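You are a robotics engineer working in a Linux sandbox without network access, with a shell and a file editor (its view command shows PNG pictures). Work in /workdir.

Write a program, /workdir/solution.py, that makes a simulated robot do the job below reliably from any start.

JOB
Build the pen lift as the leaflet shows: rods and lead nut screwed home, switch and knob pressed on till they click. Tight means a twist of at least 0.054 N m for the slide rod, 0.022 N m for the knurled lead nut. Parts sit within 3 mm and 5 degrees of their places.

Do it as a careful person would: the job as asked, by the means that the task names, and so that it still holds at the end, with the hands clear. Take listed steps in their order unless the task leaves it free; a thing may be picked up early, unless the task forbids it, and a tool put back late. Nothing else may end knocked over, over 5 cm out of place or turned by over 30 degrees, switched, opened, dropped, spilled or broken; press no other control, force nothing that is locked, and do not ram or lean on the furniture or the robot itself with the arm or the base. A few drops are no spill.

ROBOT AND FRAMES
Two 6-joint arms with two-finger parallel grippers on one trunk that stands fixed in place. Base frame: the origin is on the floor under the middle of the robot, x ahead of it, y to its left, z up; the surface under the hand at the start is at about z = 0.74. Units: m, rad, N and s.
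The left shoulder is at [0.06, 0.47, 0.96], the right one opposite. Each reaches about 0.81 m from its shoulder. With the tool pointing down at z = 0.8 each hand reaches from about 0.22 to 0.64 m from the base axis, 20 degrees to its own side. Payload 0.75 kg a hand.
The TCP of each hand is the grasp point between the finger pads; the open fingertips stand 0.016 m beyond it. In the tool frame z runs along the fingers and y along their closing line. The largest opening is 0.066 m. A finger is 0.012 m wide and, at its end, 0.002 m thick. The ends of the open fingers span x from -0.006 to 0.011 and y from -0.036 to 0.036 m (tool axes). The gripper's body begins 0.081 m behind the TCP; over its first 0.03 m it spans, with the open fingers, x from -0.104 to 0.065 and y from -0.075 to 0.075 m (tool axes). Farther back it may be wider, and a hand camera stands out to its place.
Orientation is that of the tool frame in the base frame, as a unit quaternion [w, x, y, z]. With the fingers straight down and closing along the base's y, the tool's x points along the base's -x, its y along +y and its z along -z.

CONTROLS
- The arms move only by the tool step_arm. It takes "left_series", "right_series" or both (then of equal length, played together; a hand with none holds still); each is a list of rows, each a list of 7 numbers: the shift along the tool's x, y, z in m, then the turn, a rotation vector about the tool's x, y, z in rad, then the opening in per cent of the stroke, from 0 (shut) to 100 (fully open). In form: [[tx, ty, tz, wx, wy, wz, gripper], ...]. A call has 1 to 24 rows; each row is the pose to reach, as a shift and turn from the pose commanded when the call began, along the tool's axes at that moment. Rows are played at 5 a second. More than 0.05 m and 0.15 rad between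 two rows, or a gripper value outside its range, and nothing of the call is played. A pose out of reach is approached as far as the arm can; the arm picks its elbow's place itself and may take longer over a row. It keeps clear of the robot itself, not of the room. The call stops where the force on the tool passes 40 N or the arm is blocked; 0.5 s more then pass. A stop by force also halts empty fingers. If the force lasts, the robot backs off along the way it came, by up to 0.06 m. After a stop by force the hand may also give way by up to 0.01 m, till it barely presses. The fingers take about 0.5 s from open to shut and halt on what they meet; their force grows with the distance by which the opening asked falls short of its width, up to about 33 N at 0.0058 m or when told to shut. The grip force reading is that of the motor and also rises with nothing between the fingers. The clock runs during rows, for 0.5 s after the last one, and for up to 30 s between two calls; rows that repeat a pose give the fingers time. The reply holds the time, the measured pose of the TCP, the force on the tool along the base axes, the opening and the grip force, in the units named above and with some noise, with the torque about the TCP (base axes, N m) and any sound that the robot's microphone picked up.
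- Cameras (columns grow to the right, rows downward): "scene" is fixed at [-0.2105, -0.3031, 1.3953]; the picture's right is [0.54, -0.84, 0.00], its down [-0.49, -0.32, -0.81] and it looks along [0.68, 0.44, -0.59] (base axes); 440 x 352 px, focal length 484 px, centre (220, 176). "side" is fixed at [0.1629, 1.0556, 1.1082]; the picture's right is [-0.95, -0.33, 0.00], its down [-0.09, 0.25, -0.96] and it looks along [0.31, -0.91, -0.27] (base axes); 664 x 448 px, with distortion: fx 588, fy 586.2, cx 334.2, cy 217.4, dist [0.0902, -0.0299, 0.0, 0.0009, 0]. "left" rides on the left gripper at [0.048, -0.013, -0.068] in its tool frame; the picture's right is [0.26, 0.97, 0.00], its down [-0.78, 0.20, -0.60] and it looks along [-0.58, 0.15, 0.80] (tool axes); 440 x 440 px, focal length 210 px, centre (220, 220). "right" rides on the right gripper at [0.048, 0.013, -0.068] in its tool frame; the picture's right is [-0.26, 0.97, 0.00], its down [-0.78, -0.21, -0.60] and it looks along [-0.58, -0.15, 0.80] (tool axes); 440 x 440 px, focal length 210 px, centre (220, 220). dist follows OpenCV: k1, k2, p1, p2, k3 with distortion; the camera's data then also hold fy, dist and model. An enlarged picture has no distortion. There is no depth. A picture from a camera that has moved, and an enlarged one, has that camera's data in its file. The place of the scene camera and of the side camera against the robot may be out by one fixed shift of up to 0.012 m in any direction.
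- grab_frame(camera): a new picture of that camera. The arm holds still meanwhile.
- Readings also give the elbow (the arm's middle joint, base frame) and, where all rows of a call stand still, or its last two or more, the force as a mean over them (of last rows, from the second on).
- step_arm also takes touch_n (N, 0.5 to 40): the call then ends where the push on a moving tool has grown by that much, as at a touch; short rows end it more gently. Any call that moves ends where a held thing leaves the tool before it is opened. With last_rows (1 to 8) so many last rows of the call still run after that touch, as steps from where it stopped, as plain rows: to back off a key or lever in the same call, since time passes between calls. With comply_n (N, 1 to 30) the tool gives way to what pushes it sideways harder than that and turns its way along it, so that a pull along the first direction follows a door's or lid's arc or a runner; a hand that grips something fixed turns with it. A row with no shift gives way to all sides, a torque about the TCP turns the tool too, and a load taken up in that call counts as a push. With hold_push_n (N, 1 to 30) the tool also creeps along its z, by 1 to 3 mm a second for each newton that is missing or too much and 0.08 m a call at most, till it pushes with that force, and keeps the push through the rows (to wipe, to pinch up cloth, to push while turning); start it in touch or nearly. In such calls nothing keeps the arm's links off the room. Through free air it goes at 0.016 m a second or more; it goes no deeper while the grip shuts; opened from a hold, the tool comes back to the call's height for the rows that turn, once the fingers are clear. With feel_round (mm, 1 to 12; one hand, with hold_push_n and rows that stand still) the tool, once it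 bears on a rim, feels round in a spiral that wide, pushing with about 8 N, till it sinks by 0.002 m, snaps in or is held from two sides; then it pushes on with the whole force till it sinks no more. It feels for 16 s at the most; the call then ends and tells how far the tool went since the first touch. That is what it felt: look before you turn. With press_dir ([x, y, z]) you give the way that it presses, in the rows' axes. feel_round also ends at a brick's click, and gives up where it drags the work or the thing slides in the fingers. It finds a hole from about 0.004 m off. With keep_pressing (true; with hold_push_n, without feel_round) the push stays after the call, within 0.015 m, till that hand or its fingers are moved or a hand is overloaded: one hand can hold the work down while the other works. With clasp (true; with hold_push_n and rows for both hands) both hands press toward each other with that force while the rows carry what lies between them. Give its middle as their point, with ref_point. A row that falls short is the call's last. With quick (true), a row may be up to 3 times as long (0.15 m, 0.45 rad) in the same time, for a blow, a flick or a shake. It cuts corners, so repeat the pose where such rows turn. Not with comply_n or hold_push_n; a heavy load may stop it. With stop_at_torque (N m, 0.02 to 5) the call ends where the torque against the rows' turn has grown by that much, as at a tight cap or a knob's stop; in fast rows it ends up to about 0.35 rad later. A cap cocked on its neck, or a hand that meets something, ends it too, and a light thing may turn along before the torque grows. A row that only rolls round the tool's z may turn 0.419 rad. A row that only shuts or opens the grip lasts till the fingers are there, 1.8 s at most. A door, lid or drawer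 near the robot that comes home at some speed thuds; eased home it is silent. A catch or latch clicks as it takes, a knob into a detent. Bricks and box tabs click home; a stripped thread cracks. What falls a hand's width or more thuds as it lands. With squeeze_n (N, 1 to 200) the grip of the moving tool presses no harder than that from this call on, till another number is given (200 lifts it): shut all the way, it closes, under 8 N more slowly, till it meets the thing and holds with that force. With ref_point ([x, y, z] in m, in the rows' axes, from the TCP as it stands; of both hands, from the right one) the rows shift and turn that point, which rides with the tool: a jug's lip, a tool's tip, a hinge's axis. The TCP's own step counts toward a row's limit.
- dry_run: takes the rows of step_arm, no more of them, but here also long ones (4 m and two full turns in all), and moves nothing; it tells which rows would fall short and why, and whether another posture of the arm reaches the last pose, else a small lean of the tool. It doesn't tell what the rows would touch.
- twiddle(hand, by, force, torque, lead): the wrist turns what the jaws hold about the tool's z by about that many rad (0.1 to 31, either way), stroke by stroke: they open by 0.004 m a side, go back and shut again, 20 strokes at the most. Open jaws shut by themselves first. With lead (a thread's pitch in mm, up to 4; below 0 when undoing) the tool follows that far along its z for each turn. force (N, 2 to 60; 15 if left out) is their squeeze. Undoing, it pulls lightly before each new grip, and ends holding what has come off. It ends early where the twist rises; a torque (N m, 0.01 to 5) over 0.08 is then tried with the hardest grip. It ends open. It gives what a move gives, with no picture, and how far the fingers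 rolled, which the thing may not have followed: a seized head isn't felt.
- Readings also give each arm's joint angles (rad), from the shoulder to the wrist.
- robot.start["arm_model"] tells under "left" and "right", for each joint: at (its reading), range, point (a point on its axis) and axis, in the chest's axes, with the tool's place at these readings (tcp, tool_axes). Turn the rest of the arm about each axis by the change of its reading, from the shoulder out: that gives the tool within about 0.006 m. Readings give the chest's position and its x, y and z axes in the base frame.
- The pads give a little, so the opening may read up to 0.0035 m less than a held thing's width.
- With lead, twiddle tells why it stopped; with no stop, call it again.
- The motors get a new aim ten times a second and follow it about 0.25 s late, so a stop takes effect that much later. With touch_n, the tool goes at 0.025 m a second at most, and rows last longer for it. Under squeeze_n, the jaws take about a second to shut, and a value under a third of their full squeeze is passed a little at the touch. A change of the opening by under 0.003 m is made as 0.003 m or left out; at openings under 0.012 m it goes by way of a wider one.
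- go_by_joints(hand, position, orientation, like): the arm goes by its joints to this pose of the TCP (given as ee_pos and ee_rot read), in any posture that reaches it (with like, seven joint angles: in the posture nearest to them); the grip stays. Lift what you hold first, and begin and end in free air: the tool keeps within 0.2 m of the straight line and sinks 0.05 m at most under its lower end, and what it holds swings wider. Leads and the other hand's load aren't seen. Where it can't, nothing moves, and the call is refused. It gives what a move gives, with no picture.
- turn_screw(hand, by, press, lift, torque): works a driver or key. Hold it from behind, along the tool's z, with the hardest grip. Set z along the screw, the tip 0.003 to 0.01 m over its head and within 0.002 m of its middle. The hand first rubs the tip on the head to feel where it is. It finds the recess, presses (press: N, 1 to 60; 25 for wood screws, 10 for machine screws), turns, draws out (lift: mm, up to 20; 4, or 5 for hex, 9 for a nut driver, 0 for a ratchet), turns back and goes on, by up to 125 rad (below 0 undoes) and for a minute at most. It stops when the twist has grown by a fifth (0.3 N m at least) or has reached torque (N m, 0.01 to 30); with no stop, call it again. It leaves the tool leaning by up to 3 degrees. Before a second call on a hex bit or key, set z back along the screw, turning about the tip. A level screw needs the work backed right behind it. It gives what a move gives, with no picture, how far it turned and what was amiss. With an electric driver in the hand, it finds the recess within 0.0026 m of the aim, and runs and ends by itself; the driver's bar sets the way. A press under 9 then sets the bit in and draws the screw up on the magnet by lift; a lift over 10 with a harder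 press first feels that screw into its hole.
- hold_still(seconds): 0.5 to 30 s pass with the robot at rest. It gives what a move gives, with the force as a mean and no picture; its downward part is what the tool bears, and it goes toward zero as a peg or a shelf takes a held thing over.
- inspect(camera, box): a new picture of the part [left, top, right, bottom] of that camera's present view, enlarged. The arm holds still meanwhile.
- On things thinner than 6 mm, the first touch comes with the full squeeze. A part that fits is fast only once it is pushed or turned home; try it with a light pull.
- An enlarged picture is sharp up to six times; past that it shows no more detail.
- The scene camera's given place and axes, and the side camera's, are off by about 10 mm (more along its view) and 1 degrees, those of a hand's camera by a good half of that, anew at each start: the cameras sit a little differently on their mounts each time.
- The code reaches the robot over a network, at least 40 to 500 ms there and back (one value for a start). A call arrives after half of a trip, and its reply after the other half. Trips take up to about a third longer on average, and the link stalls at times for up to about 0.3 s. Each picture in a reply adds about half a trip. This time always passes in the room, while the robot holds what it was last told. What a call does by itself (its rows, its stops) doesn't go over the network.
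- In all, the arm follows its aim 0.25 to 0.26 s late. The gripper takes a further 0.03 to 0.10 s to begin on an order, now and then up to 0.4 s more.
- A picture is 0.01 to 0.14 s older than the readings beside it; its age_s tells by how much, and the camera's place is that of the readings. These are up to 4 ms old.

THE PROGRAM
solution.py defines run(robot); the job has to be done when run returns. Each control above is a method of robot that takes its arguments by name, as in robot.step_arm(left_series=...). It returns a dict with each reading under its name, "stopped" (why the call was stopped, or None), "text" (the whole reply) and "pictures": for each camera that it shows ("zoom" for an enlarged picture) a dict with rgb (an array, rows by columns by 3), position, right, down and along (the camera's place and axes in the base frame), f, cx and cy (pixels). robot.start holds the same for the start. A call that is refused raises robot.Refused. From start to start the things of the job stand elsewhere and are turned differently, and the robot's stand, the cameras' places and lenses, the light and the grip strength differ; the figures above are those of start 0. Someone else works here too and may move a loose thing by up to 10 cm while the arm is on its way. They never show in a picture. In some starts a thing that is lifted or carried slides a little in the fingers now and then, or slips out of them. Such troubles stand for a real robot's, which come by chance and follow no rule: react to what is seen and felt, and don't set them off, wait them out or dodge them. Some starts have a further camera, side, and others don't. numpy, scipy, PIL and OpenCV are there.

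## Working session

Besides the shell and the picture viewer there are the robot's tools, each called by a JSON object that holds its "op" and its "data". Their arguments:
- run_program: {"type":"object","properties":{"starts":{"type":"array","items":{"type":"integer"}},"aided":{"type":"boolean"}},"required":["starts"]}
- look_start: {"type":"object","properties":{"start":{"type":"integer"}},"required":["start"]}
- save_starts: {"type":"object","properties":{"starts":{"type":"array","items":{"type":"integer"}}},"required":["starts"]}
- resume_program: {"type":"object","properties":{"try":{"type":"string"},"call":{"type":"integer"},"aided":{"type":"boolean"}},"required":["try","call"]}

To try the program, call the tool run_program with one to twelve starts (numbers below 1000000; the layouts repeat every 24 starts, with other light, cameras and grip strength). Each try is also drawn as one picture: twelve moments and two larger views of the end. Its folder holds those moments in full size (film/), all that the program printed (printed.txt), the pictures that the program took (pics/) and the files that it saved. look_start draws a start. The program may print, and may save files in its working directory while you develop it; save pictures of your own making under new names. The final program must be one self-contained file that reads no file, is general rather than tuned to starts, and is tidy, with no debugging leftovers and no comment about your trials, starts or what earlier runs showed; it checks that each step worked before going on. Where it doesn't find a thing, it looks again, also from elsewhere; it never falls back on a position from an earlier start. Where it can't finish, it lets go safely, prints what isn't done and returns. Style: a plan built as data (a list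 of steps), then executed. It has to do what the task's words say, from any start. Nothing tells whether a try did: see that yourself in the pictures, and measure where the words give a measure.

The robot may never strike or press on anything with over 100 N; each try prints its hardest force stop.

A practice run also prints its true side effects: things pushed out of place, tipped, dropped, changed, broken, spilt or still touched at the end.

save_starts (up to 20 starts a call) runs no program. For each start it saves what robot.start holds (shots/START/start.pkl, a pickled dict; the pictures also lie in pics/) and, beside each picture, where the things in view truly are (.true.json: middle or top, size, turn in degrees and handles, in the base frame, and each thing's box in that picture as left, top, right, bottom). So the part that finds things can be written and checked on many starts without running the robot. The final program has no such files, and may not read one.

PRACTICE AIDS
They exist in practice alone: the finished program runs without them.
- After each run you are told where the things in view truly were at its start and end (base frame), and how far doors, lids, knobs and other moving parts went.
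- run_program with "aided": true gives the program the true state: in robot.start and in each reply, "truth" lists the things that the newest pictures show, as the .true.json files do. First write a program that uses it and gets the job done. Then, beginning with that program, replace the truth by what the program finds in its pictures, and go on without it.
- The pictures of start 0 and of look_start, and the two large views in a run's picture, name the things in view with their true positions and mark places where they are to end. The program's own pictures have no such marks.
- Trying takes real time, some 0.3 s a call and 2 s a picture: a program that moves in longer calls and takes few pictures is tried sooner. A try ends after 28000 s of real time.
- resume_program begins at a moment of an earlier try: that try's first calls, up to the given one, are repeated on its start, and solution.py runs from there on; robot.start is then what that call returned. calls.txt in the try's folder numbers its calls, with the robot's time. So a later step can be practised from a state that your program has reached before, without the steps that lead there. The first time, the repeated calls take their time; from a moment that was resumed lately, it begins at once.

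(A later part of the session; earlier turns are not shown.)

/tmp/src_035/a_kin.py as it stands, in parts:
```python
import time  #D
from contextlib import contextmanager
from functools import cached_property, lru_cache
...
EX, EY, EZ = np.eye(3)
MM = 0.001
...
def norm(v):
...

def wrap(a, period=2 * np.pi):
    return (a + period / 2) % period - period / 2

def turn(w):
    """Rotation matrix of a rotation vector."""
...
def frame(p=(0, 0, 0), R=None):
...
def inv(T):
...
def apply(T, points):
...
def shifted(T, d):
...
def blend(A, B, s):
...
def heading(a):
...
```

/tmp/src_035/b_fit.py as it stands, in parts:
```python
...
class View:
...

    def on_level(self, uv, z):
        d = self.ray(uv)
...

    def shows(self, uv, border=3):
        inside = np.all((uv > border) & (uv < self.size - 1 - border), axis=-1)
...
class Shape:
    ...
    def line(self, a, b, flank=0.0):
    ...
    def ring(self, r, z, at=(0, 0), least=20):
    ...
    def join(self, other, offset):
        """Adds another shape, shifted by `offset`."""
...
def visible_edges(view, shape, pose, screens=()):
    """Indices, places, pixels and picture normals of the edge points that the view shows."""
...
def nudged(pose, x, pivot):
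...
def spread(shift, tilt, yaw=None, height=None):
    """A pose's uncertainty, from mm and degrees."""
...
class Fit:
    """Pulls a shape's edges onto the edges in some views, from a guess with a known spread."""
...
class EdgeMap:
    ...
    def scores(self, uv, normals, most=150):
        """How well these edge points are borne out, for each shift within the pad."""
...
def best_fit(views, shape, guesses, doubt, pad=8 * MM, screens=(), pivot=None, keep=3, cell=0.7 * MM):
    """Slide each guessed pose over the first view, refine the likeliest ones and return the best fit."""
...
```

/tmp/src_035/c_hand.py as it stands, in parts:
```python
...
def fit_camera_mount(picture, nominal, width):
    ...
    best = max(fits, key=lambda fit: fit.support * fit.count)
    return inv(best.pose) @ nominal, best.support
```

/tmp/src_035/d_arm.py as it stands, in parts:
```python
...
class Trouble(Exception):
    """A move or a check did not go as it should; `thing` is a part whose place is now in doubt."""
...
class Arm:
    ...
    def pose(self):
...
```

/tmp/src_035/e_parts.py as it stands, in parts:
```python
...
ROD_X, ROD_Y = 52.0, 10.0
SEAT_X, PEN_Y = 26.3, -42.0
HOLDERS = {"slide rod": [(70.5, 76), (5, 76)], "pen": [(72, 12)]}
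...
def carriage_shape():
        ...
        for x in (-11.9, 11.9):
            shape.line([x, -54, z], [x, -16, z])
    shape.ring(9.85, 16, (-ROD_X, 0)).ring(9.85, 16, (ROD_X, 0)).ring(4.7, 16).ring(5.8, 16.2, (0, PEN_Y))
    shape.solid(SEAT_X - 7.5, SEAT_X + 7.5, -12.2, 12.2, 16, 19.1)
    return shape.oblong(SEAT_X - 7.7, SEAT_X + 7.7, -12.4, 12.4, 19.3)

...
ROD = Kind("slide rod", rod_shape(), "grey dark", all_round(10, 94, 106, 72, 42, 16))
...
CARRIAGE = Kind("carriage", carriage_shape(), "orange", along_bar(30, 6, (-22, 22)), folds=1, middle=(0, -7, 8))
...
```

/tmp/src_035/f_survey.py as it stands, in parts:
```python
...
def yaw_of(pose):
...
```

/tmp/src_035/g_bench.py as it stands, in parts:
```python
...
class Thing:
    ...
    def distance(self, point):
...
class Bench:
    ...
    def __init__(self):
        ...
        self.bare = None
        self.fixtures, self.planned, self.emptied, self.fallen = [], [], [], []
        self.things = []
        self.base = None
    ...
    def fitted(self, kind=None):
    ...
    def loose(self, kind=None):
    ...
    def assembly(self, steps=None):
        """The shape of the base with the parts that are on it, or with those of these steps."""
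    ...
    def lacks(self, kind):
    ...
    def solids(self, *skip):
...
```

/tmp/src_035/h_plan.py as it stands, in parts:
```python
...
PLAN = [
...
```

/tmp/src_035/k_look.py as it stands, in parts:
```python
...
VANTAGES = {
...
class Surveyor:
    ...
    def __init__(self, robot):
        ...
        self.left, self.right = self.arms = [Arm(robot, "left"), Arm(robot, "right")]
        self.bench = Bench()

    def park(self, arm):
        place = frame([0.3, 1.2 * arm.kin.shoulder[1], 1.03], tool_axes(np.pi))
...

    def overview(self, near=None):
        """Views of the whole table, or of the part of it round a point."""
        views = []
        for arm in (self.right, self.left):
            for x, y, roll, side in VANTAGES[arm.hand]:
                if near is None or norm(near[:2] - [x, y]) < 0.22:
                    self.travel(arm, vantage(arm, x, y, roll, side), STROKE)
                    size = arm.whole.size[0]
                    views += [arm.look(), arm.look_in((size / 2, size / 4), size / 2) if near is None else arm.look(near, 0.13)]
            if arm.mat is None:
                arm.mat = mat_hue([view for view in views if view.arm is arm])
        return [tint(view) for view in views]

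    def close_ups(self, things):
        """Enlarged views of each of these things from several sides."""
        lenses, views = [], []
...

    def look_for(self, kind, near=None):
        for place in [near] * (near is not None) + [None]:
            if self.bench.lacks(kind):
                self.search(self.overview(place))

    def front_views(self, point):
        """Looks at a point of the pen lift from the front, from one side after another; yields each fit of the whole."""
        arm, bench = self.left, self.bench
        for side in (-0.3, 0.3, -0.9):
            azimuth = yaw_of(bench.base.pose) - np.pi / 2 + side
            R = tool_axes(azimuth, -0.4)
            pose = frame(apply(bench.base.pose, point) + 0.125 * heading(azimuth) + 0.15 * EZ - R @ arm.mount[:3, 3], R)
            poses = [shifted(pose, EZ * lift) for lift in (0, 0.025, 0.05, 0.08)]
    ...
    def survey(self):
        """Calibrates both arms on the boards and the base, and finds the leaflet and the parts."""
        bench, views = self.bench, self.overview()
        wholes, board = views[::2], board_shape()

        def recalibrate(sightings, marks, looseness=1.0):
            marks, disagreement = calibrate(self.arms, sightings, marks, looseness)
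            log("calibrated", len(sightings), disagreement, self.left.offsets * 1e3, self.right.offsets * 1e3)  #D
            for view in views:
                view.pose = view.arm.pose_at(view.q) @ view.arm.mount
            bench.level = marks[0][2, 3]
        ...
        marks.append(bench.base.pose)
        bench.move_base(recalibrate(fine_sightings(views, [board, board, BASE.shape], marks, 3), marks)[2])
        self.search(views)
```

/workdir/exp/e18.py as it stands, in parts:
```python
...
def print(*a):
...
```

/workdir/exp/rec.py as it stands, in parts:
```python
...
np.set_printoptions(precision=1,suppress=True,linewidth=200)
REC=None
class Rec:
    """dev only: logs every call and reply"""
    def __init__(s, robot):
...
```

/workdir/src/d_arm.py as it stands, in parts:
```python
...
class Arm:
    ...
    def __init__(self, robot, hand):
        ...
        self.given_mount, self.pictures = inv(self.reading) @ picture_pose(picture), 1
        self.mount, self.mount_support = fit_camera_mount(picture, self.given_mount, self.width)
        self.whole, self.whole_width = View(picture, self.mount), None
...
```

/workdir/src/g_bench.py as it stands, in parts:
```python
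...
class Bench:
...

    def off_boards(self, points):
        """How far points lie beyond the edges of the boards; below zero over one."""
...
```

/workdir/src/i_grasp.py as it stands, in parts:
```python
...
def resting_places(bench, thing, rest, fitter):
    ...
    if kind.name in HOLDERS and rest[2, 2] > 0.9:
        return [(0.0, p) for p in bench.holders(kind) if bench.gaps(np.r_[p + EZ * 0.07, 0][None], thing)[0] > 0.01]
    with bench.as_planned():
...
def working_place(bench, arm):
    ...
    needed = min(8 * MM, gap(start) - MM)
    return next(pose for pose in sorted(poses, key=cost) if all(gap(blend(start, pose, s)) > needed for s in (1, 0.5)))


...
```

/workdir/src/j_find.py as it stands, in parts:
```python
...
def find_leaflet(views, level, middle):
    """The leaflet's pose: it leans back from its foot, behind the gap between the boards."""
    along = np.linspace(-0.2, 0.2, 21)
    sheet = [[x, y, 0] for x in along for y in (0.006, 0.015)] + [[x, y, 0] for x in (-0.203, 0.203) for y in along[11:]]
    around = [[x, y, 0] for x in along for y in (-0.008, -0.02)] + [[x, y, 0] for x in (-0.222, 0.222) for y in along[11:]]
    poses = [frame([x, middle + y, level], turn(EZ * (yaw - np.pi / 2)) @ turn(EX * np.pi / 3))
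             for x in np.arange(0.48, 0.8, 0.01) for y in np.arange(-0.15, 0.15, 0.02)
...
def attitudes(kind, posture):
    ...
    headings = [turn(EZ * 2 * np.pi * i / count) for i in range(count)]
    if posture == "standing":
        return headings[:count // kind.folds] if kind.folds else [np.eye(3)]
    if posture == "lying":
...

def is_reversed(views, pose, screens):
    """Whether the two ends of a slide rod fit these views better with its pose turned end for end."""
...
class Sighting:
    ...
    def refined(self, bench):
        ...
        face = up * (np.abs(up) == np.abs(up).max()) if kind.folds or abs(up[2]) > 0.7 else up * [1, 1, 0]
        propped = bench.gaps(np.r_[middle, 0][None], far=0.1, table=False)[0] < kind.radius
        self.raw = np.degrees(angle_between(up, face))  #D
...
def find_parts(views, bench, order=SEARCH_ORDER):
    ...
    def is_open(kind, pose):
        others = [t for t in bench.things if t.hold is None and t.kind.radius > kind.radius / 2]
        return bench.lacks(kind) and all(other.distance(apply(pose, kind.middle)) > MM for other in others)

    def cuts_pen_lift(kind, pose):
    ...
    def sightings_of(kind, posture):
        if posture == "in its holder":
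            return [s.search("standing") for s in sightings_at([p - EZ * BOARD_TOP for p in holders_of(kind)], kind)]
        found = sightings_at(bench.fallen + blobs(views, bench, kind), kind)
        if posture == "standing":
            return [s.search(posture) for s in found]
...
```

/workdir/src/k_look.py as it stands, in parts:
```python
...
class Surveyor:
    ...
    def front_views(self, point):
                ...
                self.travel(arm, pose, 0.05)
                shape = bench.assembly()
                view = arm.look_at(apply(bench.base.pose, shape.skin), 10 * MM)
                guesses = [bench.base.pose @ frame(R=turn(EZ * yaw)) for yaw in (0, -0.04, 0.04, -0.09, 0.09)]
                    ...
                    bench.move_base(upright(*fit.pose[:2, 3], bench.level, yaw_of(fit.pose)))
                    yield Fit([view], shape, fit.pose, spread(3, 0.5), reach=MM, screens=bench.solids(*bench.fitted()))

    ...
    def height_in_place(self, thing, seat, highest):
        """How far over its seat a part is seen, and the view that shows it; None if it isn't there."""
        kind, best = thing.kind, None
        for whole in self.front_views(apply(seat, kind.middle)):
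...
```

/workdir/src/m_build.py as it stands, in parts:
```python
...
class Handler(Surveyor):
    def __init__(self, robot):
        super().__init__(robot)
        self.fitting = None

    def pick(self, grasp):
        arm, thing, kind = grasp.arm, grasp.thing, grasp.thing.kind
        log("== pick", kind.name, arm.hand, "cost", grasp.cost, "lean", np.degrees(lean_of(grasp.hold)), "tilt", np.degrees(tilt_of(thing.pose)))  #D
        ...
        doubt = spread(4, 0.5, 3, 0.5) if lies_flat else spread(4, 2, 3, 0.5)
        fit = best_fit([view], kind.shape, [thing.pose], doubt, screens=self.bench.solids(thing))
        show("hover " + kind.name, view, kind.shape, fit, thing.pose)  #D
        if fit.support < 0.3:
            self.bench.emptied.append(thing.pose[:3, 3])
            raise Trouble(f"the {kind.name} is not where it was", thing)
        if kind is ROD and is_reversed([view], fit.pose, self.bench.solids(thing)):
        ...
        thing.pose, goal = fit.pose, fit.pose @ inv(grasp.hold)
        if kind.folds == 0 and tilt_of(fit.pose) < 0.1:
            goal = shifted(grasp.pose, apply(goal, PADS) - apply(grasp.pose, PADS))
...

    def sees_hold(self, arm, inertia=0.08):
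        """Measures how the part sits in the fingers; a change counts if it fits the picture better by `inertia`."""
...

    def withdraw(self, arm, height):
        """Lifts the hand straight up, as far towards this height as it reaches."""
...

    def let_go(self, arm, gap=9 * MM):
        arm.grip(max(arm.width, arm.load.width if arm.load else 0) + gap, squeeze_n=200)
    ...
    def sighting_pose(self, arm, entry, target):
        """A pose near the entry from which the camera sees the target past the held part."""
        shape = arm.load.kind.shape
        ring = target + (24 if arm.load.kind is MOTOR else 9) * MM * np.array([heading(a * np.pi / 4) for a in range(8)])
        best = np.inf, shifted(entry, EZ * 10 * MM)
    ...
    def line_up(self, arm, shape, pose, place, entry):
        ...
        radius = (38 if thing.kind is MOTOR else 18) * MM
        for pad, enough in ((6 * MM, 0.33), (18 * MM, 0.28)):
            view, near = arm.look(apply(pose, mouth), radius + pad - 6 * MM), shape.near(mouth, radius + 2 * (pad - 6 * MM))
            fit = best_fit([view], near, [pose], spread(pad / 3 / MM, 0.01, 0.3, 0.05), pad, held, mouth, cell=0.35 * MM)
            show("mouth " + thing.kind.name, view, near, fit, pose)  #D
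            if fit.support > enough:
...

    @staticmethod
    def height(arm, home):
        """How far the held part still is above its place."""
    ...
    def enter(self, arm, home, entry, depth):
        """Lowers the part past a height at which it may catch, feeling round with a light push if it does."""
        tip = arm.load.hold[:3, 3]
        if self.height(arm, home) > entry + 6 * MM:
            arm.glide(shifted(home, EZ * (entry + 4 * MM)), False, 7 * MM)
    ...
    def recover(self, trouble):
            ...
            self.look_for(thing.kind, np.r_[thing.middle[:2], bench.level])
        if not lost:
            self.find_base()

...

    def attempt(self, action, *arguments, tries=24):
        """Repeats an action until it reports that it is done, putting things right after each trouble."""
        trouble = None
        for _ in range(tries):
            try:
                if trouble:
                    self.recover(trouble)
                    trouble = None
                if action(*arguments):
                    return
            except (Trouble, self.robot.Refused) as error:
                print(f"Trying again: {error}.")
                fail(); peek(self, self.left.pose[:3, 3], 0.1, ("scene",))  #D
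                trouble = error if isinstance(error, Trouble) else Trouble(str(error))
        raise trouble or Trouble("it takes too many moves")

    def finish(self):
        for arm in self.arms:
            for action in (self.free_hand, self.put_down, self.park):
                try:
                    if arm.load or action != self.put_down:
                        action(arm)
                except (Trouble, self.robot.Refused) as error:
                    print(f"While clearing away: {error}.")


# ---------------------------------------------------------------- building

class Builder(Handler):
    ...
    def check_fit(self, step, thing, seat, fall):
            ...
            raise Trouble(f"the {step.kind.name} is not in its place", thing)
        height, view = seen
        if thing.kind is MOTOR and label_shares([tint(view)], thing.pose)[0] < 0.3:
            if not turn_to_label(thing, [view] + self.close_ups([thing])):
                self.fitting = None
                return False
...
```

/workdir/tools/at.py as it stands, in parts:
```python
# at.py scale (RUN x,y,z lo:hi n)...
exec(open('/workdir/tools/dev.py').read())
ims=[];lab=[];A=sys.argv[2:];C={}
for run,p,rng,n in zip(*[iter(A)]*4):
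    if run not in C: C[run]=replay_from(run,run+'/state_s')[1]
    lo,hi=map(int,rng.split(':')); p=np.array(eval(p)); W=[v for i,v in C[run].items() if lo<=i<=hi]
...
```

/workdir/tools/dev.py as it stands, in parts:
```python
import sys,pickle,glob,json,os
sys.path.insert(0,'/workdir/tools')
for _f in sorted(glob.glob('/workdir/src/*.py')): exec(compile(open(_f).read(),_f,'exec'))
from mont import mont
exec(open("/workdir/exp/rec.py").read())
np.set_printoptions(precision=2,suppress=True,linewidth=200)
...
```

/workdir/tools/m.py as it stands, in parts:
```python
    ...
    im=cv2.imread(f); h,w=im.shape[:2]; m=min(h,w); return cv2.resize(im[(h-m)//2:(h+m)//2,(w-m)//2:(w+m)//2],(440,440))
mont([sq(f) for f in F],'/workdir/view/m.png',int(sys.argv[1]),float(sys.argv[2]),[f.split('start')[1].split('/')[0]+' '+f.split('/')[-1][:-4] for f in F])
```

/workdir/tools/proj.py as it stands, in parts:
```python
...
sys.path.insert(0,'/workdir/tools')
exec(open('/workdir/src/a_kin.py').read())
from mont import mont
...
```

```bash
cd /workdir && cat > /tmp/e.py <<'E'
import sys; sys.path.insert(0,'/workdir/tools'); from ed import sub
sub('e_parts.py',
'''            shape.line([x, -54, z], [x, -16, z])
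    shape.ring(9.85, 16, (-ROD_X, 0)).ring(9.85, 16, (ROD_X, 0)).ring(4.7, 16).ring(5.8, 16.2, (0, PEN_Y))
''','''            shape.line([x, -54, z], [x, -16, z])
    for z, r in ((0, 5.5), (16, 9.85)):
        shape.ring(r, z, (-ROD_X, 0), 40).ring(r, z, (ROD_X, 0), 40).ring(4.7, z).ring(5.8, 1.01 * z, (0, PEN_Y))
''')
sub('g_bench.py','self.fixtures, self.planned, self.emptied, self.fallen = [], [], [], []\n        self.things = []',
'self.fixtures, self.planned, self.things = [], [], []\n        self.emptied, self.fallen, self.missed = [], [], []')
sub('j_find.py',
'''def is_reversed(views''','''def leanings(pose):
    """A rod's or pen's pose in its holder, and those in which it leans on the holder's rim."""
    pivot = apply(pose, EZ * 0.022)
    return [pose] + [nudged(pose, np.r_[0, 0, 0, lean * heading(2 * np.pi * i / count)], pivot)
                     for lean, count in ((0.06, 6), (0.12, 12)) for i in range(count)]


def is_reversed(views''',
'''        return bench.lacks(kind) and all(other.distance(apply(pose, kind.middle)) > MM for other in others)
''','''        middle = apply(pose, kind.middle)
        misses = sum(t.kind is kind and norm(t.middle - middle) < 0.015 for t in bench.missed)
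        return bench.lacks(kind) and misses < 2 and all(other.distance(middle) > MM for other in others)
''',
'''    if posture == "standing":
        return headings''','''    if posture == "in its holder":
        return [pose[:3, :3] for pose in leanings(frame())]
    if posture == "standing":
        return headings''',
'''[s.search("standing") for s in sightings_at(''','''[s.search(posture) for s in sightings_at(''')
sub('k_look.py',
('    def look_for(self','    def front_views'),
'''    def look_for(self, kind, near=None):
        """Searches round a point, then the whole table, and at last also the places that were ruled out."""
        bench = self.bench
        for place in [near] * (near is not None) + [None]:
            if bench.lacks(kind):
                views = self.overview(place)
                self.search(views)
        if bench.lacks(kind) and bench.emptied + bench.missed:
            bench.emptied, bench.missed = [], []
            self.search(views)

''')
sub('m_build.py',
'''        fit = best_fit([view], kind.shape, [thing.pose], doubt, screens=self.bench.solids(thing))
''','''        guesses = leanings(thing.pose) if kind.name in HOLDERS and tilt_of(thing.pose) < 0.2 else [thing.pose]
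        fit = best_fit([view], kind.shape, guesses, doubt, screens=self.bench.solids(thing))
''',
'''            self.bench.emptied.append(thing.pose[:3, 3])
            raise''','''            self.bench.missed.append(thing)
            raise''',
'tilt_of(fit.pose) < 0.1:','tilt_of(fit.pose) < 0.05:')
E
python3 /tmp/e.py; cat > /tmp/t3.py <<'E'
exec(open('/workdir/tools/dev.py').read())
def fits(run):
    F=[]; f=open(f'/workdir/runs/{run}/fits.pkl','rb')
    while True:
        try: F.append(pickle.load(f))
        except: return F
ims=[]
run='036_start152'
B,V=replay_from(run,run+'/state_5'); b=B.bench; b.things.remove(b.loose(CARRIAGE)[0])
W=[tint(v) for i,v in V.items() if 503<=i<=529]; find_parts(W,b,[[CARRIAGE]]); t=b.things[-1]; print(t.kind.name,t.score)
f=best_fit([V[531]],CARRIAGE.shape,[t.pose],spread(4,2,3,.5)); print(f.support); ims.append(draw(V[531],[(CARRIAGE.shape,f.pose)],2)[::1,::1])
run='036_start143'
B,V=replay_from(run,run+'/state_2'); b=B.bench; t=b.loose(ROD)[0]
f=best_fit([V[334]],ROD.shape,leanings(t.pose),spread(4,2,3,.5),screens=b.solids(t)); print(f.support,np.degrees(tilt_of(f.pose)),apply(f.pose,ROD.middle)/MM,(f.pose-t.pose)[:3,3]/MM)
ims.append(draw(V[334],[(ROD.shape,f.pose)],2))
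b.things.remove(t); b.emptied=[]; ALL=[]
W=[tint(v) for i,v in V.items() if 336<=i<=358]; find_parts(W,b,[[ROD]]); print(ALL[:4])
mont(ims,'/workdir/view/m.png',2,0.6)
# regression on all recorded holder hovers
for d in sorted(glob.glob('/workdir/runs/03[56]_*'))[::2]:
    run=d.split('/')[-1]; B,V=replay_from(run,run+'/state_s'); b=B.bench; out=[]
    for n,tag,vp,g,p,s in fits(run):
        if tag in('hover slide rod','hover pen') and tilt_of(g)<.2:
            k=KINDS[tag[6:]]; f=best_fit([V[n]],k.shape,leanings(g),spread(4,2,3,.5),screens=b.fixtures)
            out.append('%.2f>%.2f t%.1f>%.1f d%.1f'%(s,f.support,np.degrees(tilt_of(p)),np.degrees(tilt_of(f.pose)),norm(apply(p,EZ*.09)-apply(f.pose,EZ*.09))/MM))
    print(run,*out,sep=' | ')
E
python3 /tmp/t3.py
```

```text
carriage (1.0800348818302155, 3, np.float64(6.602892177418251), [(450, 7), (636, 173)])
0.8985415345372857
0.787953850296644 2.3010323177440593 [506.19 454.88 808.42] [-0.14  1.14  0.5 ]
[('in its holder', 'slide rod', 0.7679758965969086, array([0.5 , 0.45, 0.81])), ('in its holder', 'slide rod', 0.4455761983990669, array([0.52, 0.5 , 0.81]))]
035_start130 | 0.71>0.71 t0.3>0.3 d0.0 | 0.67>0.67 t0.5>0.5 d0.0 | 0.69>0.68 t0.3>0.3 d0.0
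035_start132 | 0.85>0.85 t0.5>0.5 d0.0 | 0.78>0.77 t0.5>0.5 d0.0
035_start134 | 0.75>0.75 t0.7>0.7 d0.0 | 0.79>0.79 t0.6>0.6 d0.0 | 0.70>0.70 t0.4>0.4 d0.0
035_start136 | 0.70>0.70 t1.1>1.1 d0.0 | 0.79>0.79 t0.8>0.8 d0.0 | 0.75>0.75 t0.6>0.6 d0.0
035_start138 | 0.79>0.78 t0.4>0.3 d0.0 | 0.78>0.78 t0.4>0.4 d0.0 | 0.69>0.69 t0.4>0.4 d0.0
036_start140 | 0.77>0.77 t0.7>0.7 d0.0 | 0.79>0.79 t0.5>0.5 d0.0 | 0.66>0.66 t0.8>0.8 d0.0 | 0.66>0.66 t0.5>0.5 d0.0 | 0.69>0.69 t2.0>2.0 d0.0
036_start143 | 0.86>0.86 t0.3>0.3 d0.0 | 0.30>0.79 t4.2>2.3 d1.6
036_start153 | 0.83>0.83 t0.4>0.4 d0.0 | 0.81>0.81 t0.4>0.4 d0.0 | 0.70>0.70 t0.5>0.5 d0.0 | 0.68>0.68 t0.5>0.5 d0.0
036_start177 | 0.80>0.80 t0.7>0.7 d0.1 | 0.82>0.82 t0.6>0.6 d0.1 | 0.72>0.71 t0.4>0.5 d0.3 | 0.73>0.73 t2.4>2.4 d0.0
```

View /workdir/view/m.png

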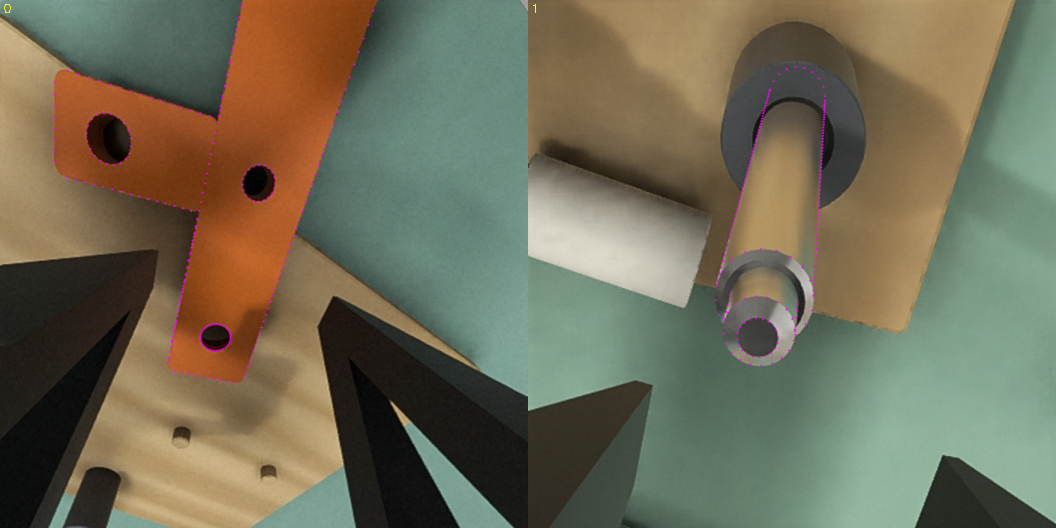

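```bash
cd /workdir && cat runs/03[0-6]*/log.txt | grep -oP "placed \D+ sup \S+ n \d+ \[[^\]]*\]" | sed 's/\[/ /; s/\]//' | awk '{s=$(NF-5); if (s>0.33) print $NF, $2, s}' | sort -n | head -6
cat > exp/e20.py <<'E'
def run(robot):
    robot=Rec(robot); s=int(os.getcwd().split('start')[-1])
    first,last={152:(5,7),143:(2,4)}[s]
    try:
        B=restore(robot,f'/workdir/runs/036_start{s}/state_{first}.pkl'); b=B.bench
        if s==152:
            a=B.left; a.aim_known=False; a.opening=0.0; t=b.loose(CARRIAGE)[0]; t.pose=frame([.43,.41,.75]); B.recover(Trouble('x',t))
        for step in PLAN[first:last]:
            B.attempt(B.fit_part,step,tries=14); print('done',step.kind.name)
    except Exception: fail(); print('CRASH',traceback.format_exc()[-300:])
E
tools/mk.sh e20
```

```text
-6.3 carriage 0.47
-2.8 weight 0.64
-2. red 0.70
-2. red 0.71
-1.8 red 0.66
-1.8 red 0.68
```

{"op": "resume_program", "data": {"try": "036_start152", "call": 502}}

```text
start 152: the program ran to its end; ended at 1234 s after 116 calls; force stops 0; side effects: none; picture: runs/037_start152/film.png
truly, at the start (base frame, m): pen lift base middle [0.474, 0.241, 0.755], turned -87.0 degrees; lead screw motor middle [0.652, 0.543, 0.817], turned 115.0 degrees; pen carriage middle [0.34, 0.505, 0.759], turned -85.0 degrees; stop sleeve middle [0.579, 0.504, 0.757], turned -21.0 degrees; linear bearing middle [0.306, 0.239, 0.754], turned 178.0 degrees; rubber bumper middle [0.511, -0.024, 0.754], turned 114.0 degrees; stop sleeve middle [0.428, 0.472, 0.766], turned -90.0 degrees; linear bearing middle [0.566, 0.334, 0.754], turned 36.0 degrees; rubber bumper middle [0.47, 0.0, 0.754], turned -90.0 degrees; top bridge middle [0.365, 0.012, 0.762], turned -77.0 degrees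; red-sealed bearing middle [0.47, -0.056, 0.758], turned -90.0 degrees; plotter pen middle [0.433, 0.385, 0.803], turned -90.0 degrees; copper pen weight middle [0.295, -0.085, 0.747], turned 172.0 degrees; slide rod middle [0.496, 0.452, 0.81], turned -90.0 degrees; slide rod middle [0.497, 0.387, 0.81], turned -90.0 degrees; knurled lead nut middle [0.344, -0.21, 0.748], turned -152.0 degrees
truly, at the end (base frame, m): pen lift base middle [0.471, 0.241, 0.755], turned -87.0 degrees; lead screw motor middle [0.481, 0.242, 0.831], turned -87.0 degrees; pen carriage middle [0.46, 0.241, 0.814], turned -87.0 degrees; stop sleeve middle [0.483, 0.189, 0.787], turned 14.0 degrees; linear bearing middle [0.484, 0.19, 0.822], turned -69.0 degrees; rubber bumper middle [0.511, -0.024, 0.754], turned 114.0 degrees; stop sleeve middle [0.478, 0.293, 0.787], turned 135.0 degrees; linear bearing middle [0.565, 0.332, 0.754], turned 35.0 degrees; rubber bumper middle [0.47, 0.0, 0.754], turned -90.0 degrees; top bridge middle [0.365, 0.012, 0.762], turned -77.0 degrees; red-sealed bearing middle [0.47, -0.056, 0.758], turned -90.0 degrees; plotter pen middle [0.434, 0.384, 0.803], turned -86.0 degrees; copper pen weight middle [0.295, -0.085, 0.747], turned 172.0 degrees; slide rod middle [0.484, 0.19, 0.824], turned 117.0 degrees; slide rod middle [0.478, 0.293, 0.824], turned 12.0 degrees; knurled lead nut middle [0.344, -0.21, 0.748], turned -152.0 degrees
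done carriage
done linear bearing
```

{"op": "resume_program", "data": {"try": "036_start143", "call": 331}}

```text
start 143: the program ran to its end; ended at 881 s after 135 calls; force stops 0; side effects: none; picture: runs/038_start143/film.png
truly, at the start (base frame, m): pen lift base middle [0.461, 0.27, 0.755], turned -100.0 degrees; lead screw motor middle [0.598, 0.627, 0.817], turned -80.0 degrees; pen carriage middle [0.351, 0.524, 0.759], turned 90.0 degrees; stop sleeve middle [0.524, 0.419, 0.766], turned -31.0 degrees; linear bearing middle [0.487, -0.108, 0.754], turned -18.0 degrees; rubber bumper middle [0.591, 0.418, 0.745], turned 114.0 degrees; stop sleeve middle [0.437, 0.538, 0.766], turned -89.0 degrees; linear bearing middle [0.505, 0.109, 0.763], turned -35.0 degrees; rubber bumper middle [0.47, 0.05, 0.754], turned -90.0 degrees; top bridge middle [0.38, -0.137, 0.751], turned 100.0 degrees; red-sealed bearing middle [0.47, -0.006, 0.758], turned -90.0 degrees; plotter pen middle [0.442, 0.451, 0.803], turned -89.0 degrees; copper pen weight middle [0.548, 0.125, 0.756], turned 122.0 degrees; slide rod middle [0.505, 0.519, 0.81], turned -89.0 degrees; slide rod middle [0.506, 0.454, 0.81], turned -89.0 degrees; knurled lead nut middle [0.269, 0.232, 0.748], turned 163.0 degrees
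truly, at the end (base frame, m): pen lift base middle [0.459, 0.27, 0.755], turned -101.0 degrees; lead screw motor middle [0.468, 0.267, 0.831], turned -101.0 degrees; pen carriage middle [0.351, 0.524, 0.759], turned 89.0 degrees; stop sleeve middle [0.477, 0.423, 0.758], turned -95.0 degrees; linear bearing middle [0.487, -0.108, 0.754], turned -18.0 degrees; rubber bumper middle [0.591, 0.418, 0.745], turned 114.0 degrees; stop sleeve middle [0.459, 0.217, 0.787], turned 156.0 degrees; linear bearing middle [0.505, 0.109, 0.763], turned -35.0 degrees; rubber bumper middle [0.47, 0.05, 0.754], turned -90.0 degrees; top bridge middle [0.38, -0.137, 0.751], turned 100.0 degrees; red-sealed bearing middle [0.47, -0.006, 0.758], turned -90.0 degrees; plotter pen middle [0.44, 0.452, 0.803], turned -90.0 degrees; copper pen weight middle [0.548, 0.125, 0.756], turned 122.0 degrees; slide rod middle [0.459, 0.217, 0.824], turned 102.0 degrees; slide rod middle [0.478, 0.319, 0.824], turned 124.0 degrees; knurled lead nut middle [0.269, 0.232, 0.748], turned 163.0 degrees
done slide rod
Trying again: the stop sleeve is not where it was.
done stop sleeve
```

```bash
cd /workdir && cat tools/tw.py | head -20; python3 - <<'E'
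import re,glob,numpy as np
for d in sorted(glob.glob('/workdir/runs/035*')):
    T=open(d+'/log.txt').read().split('\n'); tw=[]; g=0
    print(d[-3:],[ (int(a),float(b)) for a,b in re.findall(r'calibrated (\d+) (\S+)','\n'.join(T))])
    for l in T:
        m=re.search(r'gripped \[.*\] \S+ (\S+)',l)
        if m: g=float(m[1])
        m=re.search(r'turned (\S+) \[.*\] (\S+) (\S+)',l)
        if m: tw.append([float(x) for x in m.groups()])
        m=re.search(r'placed (slide rod|lead nut) ',l)
        if m and tw:
            if m[1]=='slide rod': print('   grip %.0f'%g,' '.join('%d'%(100*x[1]) for x in tw if x[0]<5.81),'|',' '.join('%d'%(100*x[1]) for x in tw if x[0]>=5.81))
            tw=[]
E
```

```text
import glob,re,sys,numpy as np
rows=[]
for f in sorted(sum([glob.glob(f'/workdir/runs/{a}*/log.txt') for a in sys.argv[1:]],[])):
    kind=None; F=None
    for l in open(f):
        w=l.split()
        if '== pick' in l: kind=w[4]+w[5]
        if ' gripped ' in l and F is None: F=float(w[-1])
        if ' turned ' in l: rows.append((f.split('/')[3],kind,F,float(w[3]),float(w[-2]),float(w[-1])))
for kind in ('sliderod','leadnut'):
  for lo,hi in ((20,25),(25,31),(31,35)):
    print(kind,lo,hi,end=': ')
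    for a,b in ((0.5,5.5),(5.7,5.85),(5.85,5.98),(5.98,6.08),(6.08,6.2),(6.2,6.35),(6.35,9)):
        R=np.array([r[4:] for r in rows if r[1]==kind and lo<=r[2]<hi and a<=r[3]<b])
        if len(R): print('%.1f- %.3f±%.3f/%.3f (%d)'%(a,R[:,0].mean(),R[:,0].std()/len(R)**.5,R[:,1].mean(),len(R)),end=' | ')
    print()
130 [(23, 0.59), (36, 1.02), (36, 0.69), (52, 1.09)]
   grip 28 1 3 6 3 2 4 | 3 16 10 10 15
   grip 28 7 5 9 2 1 4 | 9 13 18 6 17
131 [(19, 0.57), (35, 0.66), (35, 0.53), (50, 0.84)]
   grip 33 -1 1 -1 4 0 7 | 1 10 11 13 13
   grip 33 6 4 2 3 2 6 | -1 12 15 11 7
132 [(19, 0.6), (29, 0.88), (29, 0.68), (45, 0.85)]
   grip 28 6 5 7 4 1 3 | 4 14 9 16 5
   grip 28 5 0 -2 -1 3 9 | 7 13 16 3 16
133 [(20, 0.47), (35, 1.13), (35, 0.99), (52, 1.1)]
   grip 25 6 7 7 4 7 2 | 3 11 12 7 18
   grip 25 13 7 1 2 1 1 | 3 16 5 11 -1 7
134 [(19, 0.36), (31, 0.81), (31, 0.77), (48, 0.96)]
   grip 24 0 4 -2 -1 0 4 | 4 13 11 18 7
   grip 24 3 1 0 4 -2 4 | 7 17 16 11 6
135 [(20, 0.45), (38, 0.79), (38, 0.62), (55, 0.77)]
   grip 33 6 1 0 4 4 2 | 8 8 16 12 14
   grip 33 -2 -5 3 -2 0 1 | 7 17 12 7 17
136 [(21, 0.61), (36, 0.65), (36, 0.59), (51, 0.79)]
   grip 26 5 2 4 2 4 8 | 2 10 17 11 7
   grip 27 5 -1 2 13 3 5 | 5 -1 12 2 17 -2 10
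137 [(21, 0.77), (37, 0.69), (36, 0.65), (50, 0.79)]
   grip 33 5 3 0 1 2 7 | 7 12 13 9 16
   grip 33 3 2 1 5 -2 1 | 4 17 5 14 7
138 [(17, 0.47), (32, 0.78), (32, 0.71), (49, 0.95)]
   grip 30 3 4 2 1 6 3 | 4 15 12 11 7
   grip 30 -4 8 2 1 2 2 | -2 15 1 10 9 11
139 [(17, 0.58), (32, 0.73), (32, 0.66), (48, 0.81)]
   grip 26 -1 2 -2 3 -1 10 | 4 12 13 4 9
   grip 26 4 6 -1 9 6 -2 | 8 10 16 7 11
```

```bash
cd /workdir && cat > /tmp/t4.py <<'E'
exec(open('/workdir/tools/dev.py').read())
def fits(run):
    F=[]; f=open(f'/workdir/runs/{run}/fits.pkl','rb')
    while True:
        try: F.append(pickle.load(f))
        except: return F
# true start yaw, {end y: end yaw}
TR={130:(-90,{.172:116,.276:117}),131:(-86,{.095:106,.197:105}),133:(-85,{.226:123,.122:99}),134:(-90,{.137:106,.034:86}),135:(-90,{.162:85,.266:117}),136:(-90,{.182:104,.079:61}),137:(-92,{.09:90,.194:89}),138:(-92,{.138:103,.238:102}),139:(-90,{.117:91,.221:113})}
for s,(y0,E) in TR.items():
    run=f'035_start{s}'; B=restore(Fake(None),f'/workdir/runs/{run}/state_16.pkl')
    H=[f for f in fits(run) if f[1]=='hover slide rod']; rods=sorted(B.bench.fitted(ROD),key=lambda t:-t.seat[0,3]); out=[]
    for f,t in zip(H,rods):
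        e=E[min(E,key=lambda y:abs(y-t.pose[1,3]))]
        a=y0+np.degrees(yaw_of(t.pose)-yaw_of(f[4]))-e
        out.append('fingers %.2f rod %.2f'%(t.turns,6+wrap(a,360)/360))
    print(s,*out,sep=' | ')
E
python3 /tmp/t4.py
```

```text
130 | fingers 6.44 rod 6.00 | fingers 6.44 rod 6.00
131 | fingers 6.44 rod 6.00 | fingers 6.44 rod 6.00
133 | fingers 6.44 rod 6.00 | fingers 6.57 rod 5.99
134 | fingers 6.42 rod 5.99 | fingers 6.42 rod 6.00
135 | fingers 6.43 rod 6.03 | fingers 6.43 rod 6.00
136 | fingers 6.43 rod 6.06 | fingers 6.69 rod 6.00
137 | fingers 6.43 rod 6.00 | fingers 6.43 rod 6.00
138 | fingers 6.44 rod 6.00 | fingers 6.57 rod 6.00
139 | fingers 6.44 rod 6.00 | fingers 6.44 rod 6.00
```

```bash
cd /workdir && cat > /tmp/e.py <<'E'
import sys; sys.path.insert(0,'/workdir/tools'); from ed import sub
sub('a_kin.py','import time  #D\n','''"""Builds the pen lift as its leaflet shows.

Both hand cameras first look over the table: the pictures calibrate the arms and show where the parts are.
Then the steps of PLAN are carried out one by one. Each part is taken up, set upright or handed on to the left
arm if need be, measured in the fingers, lined up with its place by sight, made fast, and looked at once more.
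"""
import time  #D
''')
sub('k_look.py',
'''        self.bench = Bench()

    def park''','''        self.bench, self.overviews = Bench(), 0

    def park''',
('    def overview(self','    def close_ups'),
'''    def overview(self, near=None):
        """Views of the whole table, or of the part of it round a point; each time from other places."""
        views, aside = [], 0.025 * min(self.overviews, 1) * heading(2.4 * self.overviews)
        self.overviews += 1
        for arm in (self.right, self.left):
            half = arm.whole.size[0] / 2
            for x, y, roll, side in VANTAGES[arm.hand]:
                if near is None or norm(near[:2] - [x, y]) < 0.22:
                    self.travel(arm, vantage(arm, x + aside[0], y + aside[1], roll, side), STROKE)
                    views += [arm.look(), arm.look_in((half, half / 2), half) if near is None else arm.look(near, 0.13)]
            if arm.mat is None:
                arm.mat = mat_hue([view for view in views if view.arm is arm])
        return [tint(view) for view in views]

''',
'''        bench, views = self.bench, self.overview()
        wholes, board = views[::2], board_shape()

        def recalibrate(sightings, marks, looseness=1.0):
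            marks, disagreement = calibrate(self.arms, sightings, marks, looseness)
''','''        self.bench = bench = Bench()
        for arm in self.arms:
            arm.offsets = np.zeros(6)
        views = self.overview()
        wholes, board = views[::2], board_shape()

        def recalibrate(sightings, marks, looseness=1.0):
            if len(sightings) < 8:
                raise Trouble("the boards are not to be seen")
            marks, disagreement = calibrate(self.arms, sightings, marks, looseness)
''',
'''            for view in views:
                view.pose = view.arm.pose_at''','''            if disagreement > 3:
                raise Trouble("the views of the boards do not agree")
            for view in views:
                view.pose = view.arm.pose_at''',
'''marks, 3), marks)[2])
        self.search(views)
''','''marks, 3), marks)[2])
        self.search(views)
        return True
''')
sub('m_build.py',
'''        if not lost:
            self.find_base()''','''        if bench.base and not lost:
            self.find_base()''',
'''        height, view = seen
''','''        height, view = seen
        if height < -5 * MM:
            raise Trouble(f"the {step.kind.name} sits too low")
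''',
('    def attempt(self','# ---------------------------------------------------------------- building'),
'''    def attempt(self, action, *arguments, tries=24):
        """Repeats an action until it reports that it is done, putting things right after each trouble."""
        trouble = None
        for _ in range(tries):
            try:
                if trouble:
                    self.recover(trouble)
                    trouble = None
                if action(*arguments):
                    return
            except self.mishaps as error:
                print(f"Trying again: {error}.")
                fail(); peek(self, self.left.pose[:3, 3], 0.1, ("scene",))  #D
                trouble = error if isinstance(error, Trouble) else Trouble(str(error))
        raise GivingUp(trouble or "it takes too many moves")

    def finish(self):
        """Sets down whatever is still held, and takes both hands clear."""
        for arm in self.arms:
            for action in (self.free_hand, self.put_down, self.park):
                try:
                    if arm.load or action != self.put_down:
                        action(arm)
                except self.mishaps as error:
                    print(f"While clearing away: {error}.")


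''',
'''        self.fitting = None

    def pick''','''        self.fitting = None
        self.mishaps = Trouble, robot.Refused, ValueError, LookupError, cv2.error

    def pick''',
('def run(robot):',None),
'''def run(robot):
    builder, to_do = Builder(robot), list(PLAN)
    try:
        builder.attempt(builder.survey, tries=4)
        save(builder, "s")  #D
        builder.attempt(builder.prepare)
        for step in PLAN:
            save(builder, len(PLAN) - len(to_do))  #D
            builder.attempt(builder.fit_part, step)
            to_do.remove(step)
            print(f"Step {step.number}: the {step.kind.name} is in place.")
    except GivingUp as error:
        print(f"Stopping: {error}. Not fitted: {', '.join(step.kind.name for step in to_do)}.")
        fail()  #D
    builder.finish()
''')
sub('i_grasp.py','''    return next(pose for pose in sorted(poses, key=cost) if all(gap(blend(start, pose, s)) > needed for s in (1, 0.5)))
''','''    free = (pose for pose in sorted(poses, key=cost) if all(gap(blend(start, pose, s)) > needed for s in (1, 0.5)))
    return next(free, start)
''')
E
python3 /tmp/e.py
cat > tools/final.sh <<'E'
#!/bin/bash
cd /workdir; cat src/*.py | grep -v '#D$' > solution.py; python3 tools/lint.py
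E
cat > tools/lint.py <<'E'
import ast,builtins,re,symtable,collections
s=open('/workdir/solution.py').read(); t=ast.parse(s)
for i,l in enumerate(s.split('\n'),1):
    if len(l)>120 or l!=l.rstrip(): print(i,len(l),l.strip()[:150])
top=symtable.symtable(s,'s','exec'); G={x.get_name() for x in top.get_symbols() if x.is_assigned() or x.is_imported() or x.is_namespace()}
def walk(tb):
    for x in tb.get_symbols():
        n=x.get_name()
        if x.is_global() and x.is_referenced() and n not in G and not hasattr(builtins,n): print('undefined',n,tb.get_name())
    for c in tb.get_children(): walk(c)
walk(top)
loads=collections.Counter([n.id for n in ast.walk(t) if isinstance(n,ast.Name) and isinstance(n.ctx,ast.Load)]+[n.attr for n in ast.walk(t) if isinstance(n,ast.Attribute) and isinstance(n.ctx,ast.Load)])
print('unused',sorted(({n.name for n in ast.walk(t) if isinstance(n,(ast.FunctionDef,ast.ClassDef))}|G|{n.attr for n in ast.walk(t) if isinstance(n,ast.Attribute) and isinstance(n.ctx,ast.Store)})-set(loads)))
for f in ast.walk(t):
    if isinstance(f,ast.FunctionDef):
        st={n.id for n in ast.walk(f) if isinstance(n,ast.Name) and isinstance(n.ctx,ast.Store)}|{a.arg for a in f.args.args}
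        u=st-{n.id for n in ast.walk(f) if isinstance(n,ast.Name) and isinstance(n.ctx,ast.Load)}-{'_'}
        if u: print(f.name,u)
E
chmod +x tools/final.sh; tools/final.sh
```

```text
286 128 self.points, self.tangents = np.vstack([self.points, other.points + offset]), np.vstack([self.tangents, other.tangents])
702 121 halt = self.reply["stopped"] or next((why for key, why in self.reply.items() if "out of reach" in key), None)
1668 121 sheet = [[x, y, 0] for x in along for y in (0.006, 0.015)] + [[x, y, 0] for x in (-0.203, 0.203) for y in along[11:]]
1669 123 around = [[x, y, 0] for x in along for y in (-0.008, -0.02)] + [[x, y, 0] for x in (-0.222, 0.222) for y in along[11:]]
1839 126 scores = edges.scores(*visible_edges(cut, kind.shape, pose)[2:], 90) + 0.4 * self.colour_scores(cut, colour, pose)
1945 124 found = [s for s in found if kind.radius > 0.03 and bench.gaps(np.r_[s.place, 0][None], table=False) < 0.03][:3]
2080 121 """Looks at a point of the pen lift from the front, from one side after another; yields each fit of the whole."""
2093 128 fit = best_fit([view], shape, guesses, spread(5, 0.01, 2, 0.1), 15 * MM, bench.solids(*bench.fitted()), cell=MM)
2117 128 fits = [Fit([view], kind.shape, shifted(place, EZ * z), spread(0.4, 0.5, 2, 3), reach=1.2 * MM, screens=screens)
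2241 121 ring = target + (24 if arm.load.kind is MOTOR else 9) * MM * np.array([heading(a * np.pi / 4) for a in range(8)])
2272 124 view, near = arm.look(apply(pose, mouth), radius + pad - 6 * MM), shape.near(mouth, radius + 2 * (pad - 6 * MM))
2273 121 fit = best_fit([view], near, [pose], spread(pad / 3 / MM, 0.01, 0.3, 0.05), pad, held, mouth, cell=0.35 * MM)
unused ['mount_support', 'on_level', 'press', 'release', 'run', 'screw', 'snap', 'wrap']
sees_hold {'self'}
withdraw {'self'}
let_go {'self'}
enter {'tip'}
release {'step'}
```

```bash
cd /workdir && cat > /tmp/e.py <<'E'
import sys; sys.path.insert(0,'/workdir/tools'); from ed import sub
sub('a_kin.py',('def wrap(','def turn(w)'),'')
sub('b_fit.py',('    def on_level','    def shows'),'',
'''        self.points, self.tangents = np.vstack([self.points, other.points + offset]), np.vstack([self.tangents, other.tangents])
''','''        self.points = np.vstack([self.points, other.points + offset])
        self.tangents = np.vstack([self.tangents, other.tangents])
''')
sub('c_hand.py','return inv(best.pose) @ nominal, best.support','return inv(best.pose) @ nominal')
sub('d_arm.py','self.mount, self.mount_support = ','self.mount = ',
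'''            halt = self.reply["stopped"] or next((why for key, why in self.reply.items() if "out of reach" in key), None)
''','''            halt = self.reply["stopped"] or [why for key, why in self.reply.items() if "out of reach" in key]
''')
sub('j_find.py',
('    along = np.linspace(-0.2','    poses = [frame([x, middle'),
'''    def border(heights, side):
        along = np.linspace(-0.2, 0.2, 21)
        return [[x, y, 0] for x in along for y in heights] + [[x, y, 0] for x in (-side, side) for y in along[11:]]

    sheet, around = border((0.006, 0.015), 0.203), border((-0.008, -0.02), 0.222)
''',
'''            scores = edges.scores(*visible_edges(cut, kind.shape, pose)[2:], 90) + 0.4 * self.colour_scores(cut, colour, pose)
''','''            scores = edges.scores(*visible_edges(cut, kind.shape, pose)[2:], 90)
            scores += 0.4 * self.colour_scores(cut, colour, pose)
''',
'''            found = [s for s in found if kind.radius > 0.03 and bench.gaps(np.r_[s.place, 0][None], table=False) < 0.03][:3]
''','''            found = [s for s in found if kind.radius > 0.03 and bench.gap_at(s.place) < 0.03][:3]
''',
'bench.gaps(np.r_[middle, 0][None], far=0.1, table=False)[0] < kind.radius','bench.gap_at(middle) < kind.radius')
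sub('i_grasp.py','bench.gaps(np.r_[p + EZ * 0.07, 0][None], thing)[0] > 0.01','bench.gap_at(p + EZ * 0.07, thing) > 0.01')
sub('g_bench.py','''    def off_boards(self''','''    def gap_at(self, point, *skip):
        return self.gaps(np.r_[point, 0][None], *skip, far=0.1, table=False)[0]

    def off_boards(self''')
sub('k_look.py',
'''"""Looks at a point of the pen lift from the front, from one side after another; yields each fit of the whole."""''',
'''"""Looks at a point of the pen lift from one side after another, and yields each fit of the whole."""''',
'''                shape = bench.assembly()
''','''                shape, screens = bench.assembly(), bench.solids(*bench.fitted())
''',
'15 * MM, bench.solids(*bench.fitted()), cell=MM)','15 * MM, screens, cell=MM)',
'reach=MM, screens=bench.solids(*bench.fitted()))','reach=MM, screens=screens)',
'''                fits = [Fit([view], kind.shape, shifted(place, EZ * z), spread(0.4, 0.5, 2, 3), reach=1.2 * MM, screens=screens)
''','''                fits = [Fit([view], kind.shape, shifted(place, EZ * z), doubt, reach=1.2 * MM, screens=screens)
''',
'kind, best = thing.kind, None','kind, doubt, best = thing.kind, spread(0.4, 0.5, 2, 3), None')
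sub('m_build.py',
'''        shape = arm.load.kind.shape
        ring = target + (24 if arm.load.kind is MOTOR else 9) * MM * np.array(''','''        shape, radius = arm.load.kind.shape, (24 if arm.load.kind is MOTOR else 9) * MM
        ring = target + radius * np.array(''',
('        for pad, enough in ((6','            show("mouth'),
'''        for wider, enough in ((0, 0.33), (12 * MM, 0.28)):
            view, near = arm.look(apply(pose, mouth), radius + wider), shape.near(mouth, radius + 2 * wider)
            doubt = spread(2 + wider / 3 / MM, 0.01, 0.3, 0.05)
            fit = best_fit([view], near, [pose], doubt, 6 * MM + wider, held, mouth, cell=0.35 * MM)
''',
'    def sees_hold(self, arm,','    @staticmethod\n    def sees_hold(arm,',
'    def withdraw(self, arm,','    @staticmethod\n    def withdraw(arm,',
'    def let_go(self, arm,','    @staticmethod\n    def let_go(arm,',
'''if it does."""
        tip = arm.load.hold[:3, 3]
''','''if it does."""
        tip = arm.load.hold[:3, 3]  #D
''')
sub('/workdir/exp/rec.py','REC=None\n','REC=None\ndef wrap(a,period=2*np.pi): return (a+period/2)%period-period/2\n')
E
python3 /tmp/e.py; tools/final.sh; wc solution.py; cp solution.py /tmp/final_v1.py
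cat > exp/e19.py <<'E'
_print=print
def print(*a):
    if not str(a[0]).startswith('Step') or 'Step 13' in a[0]: _print(str(a[0])[:110])
E
tools/mk.sh e19
```

```text
unused ['press', 'release', 'run', 'screw', 'snap']
release {'step'}
  2662  17062 134328 solution.py
```

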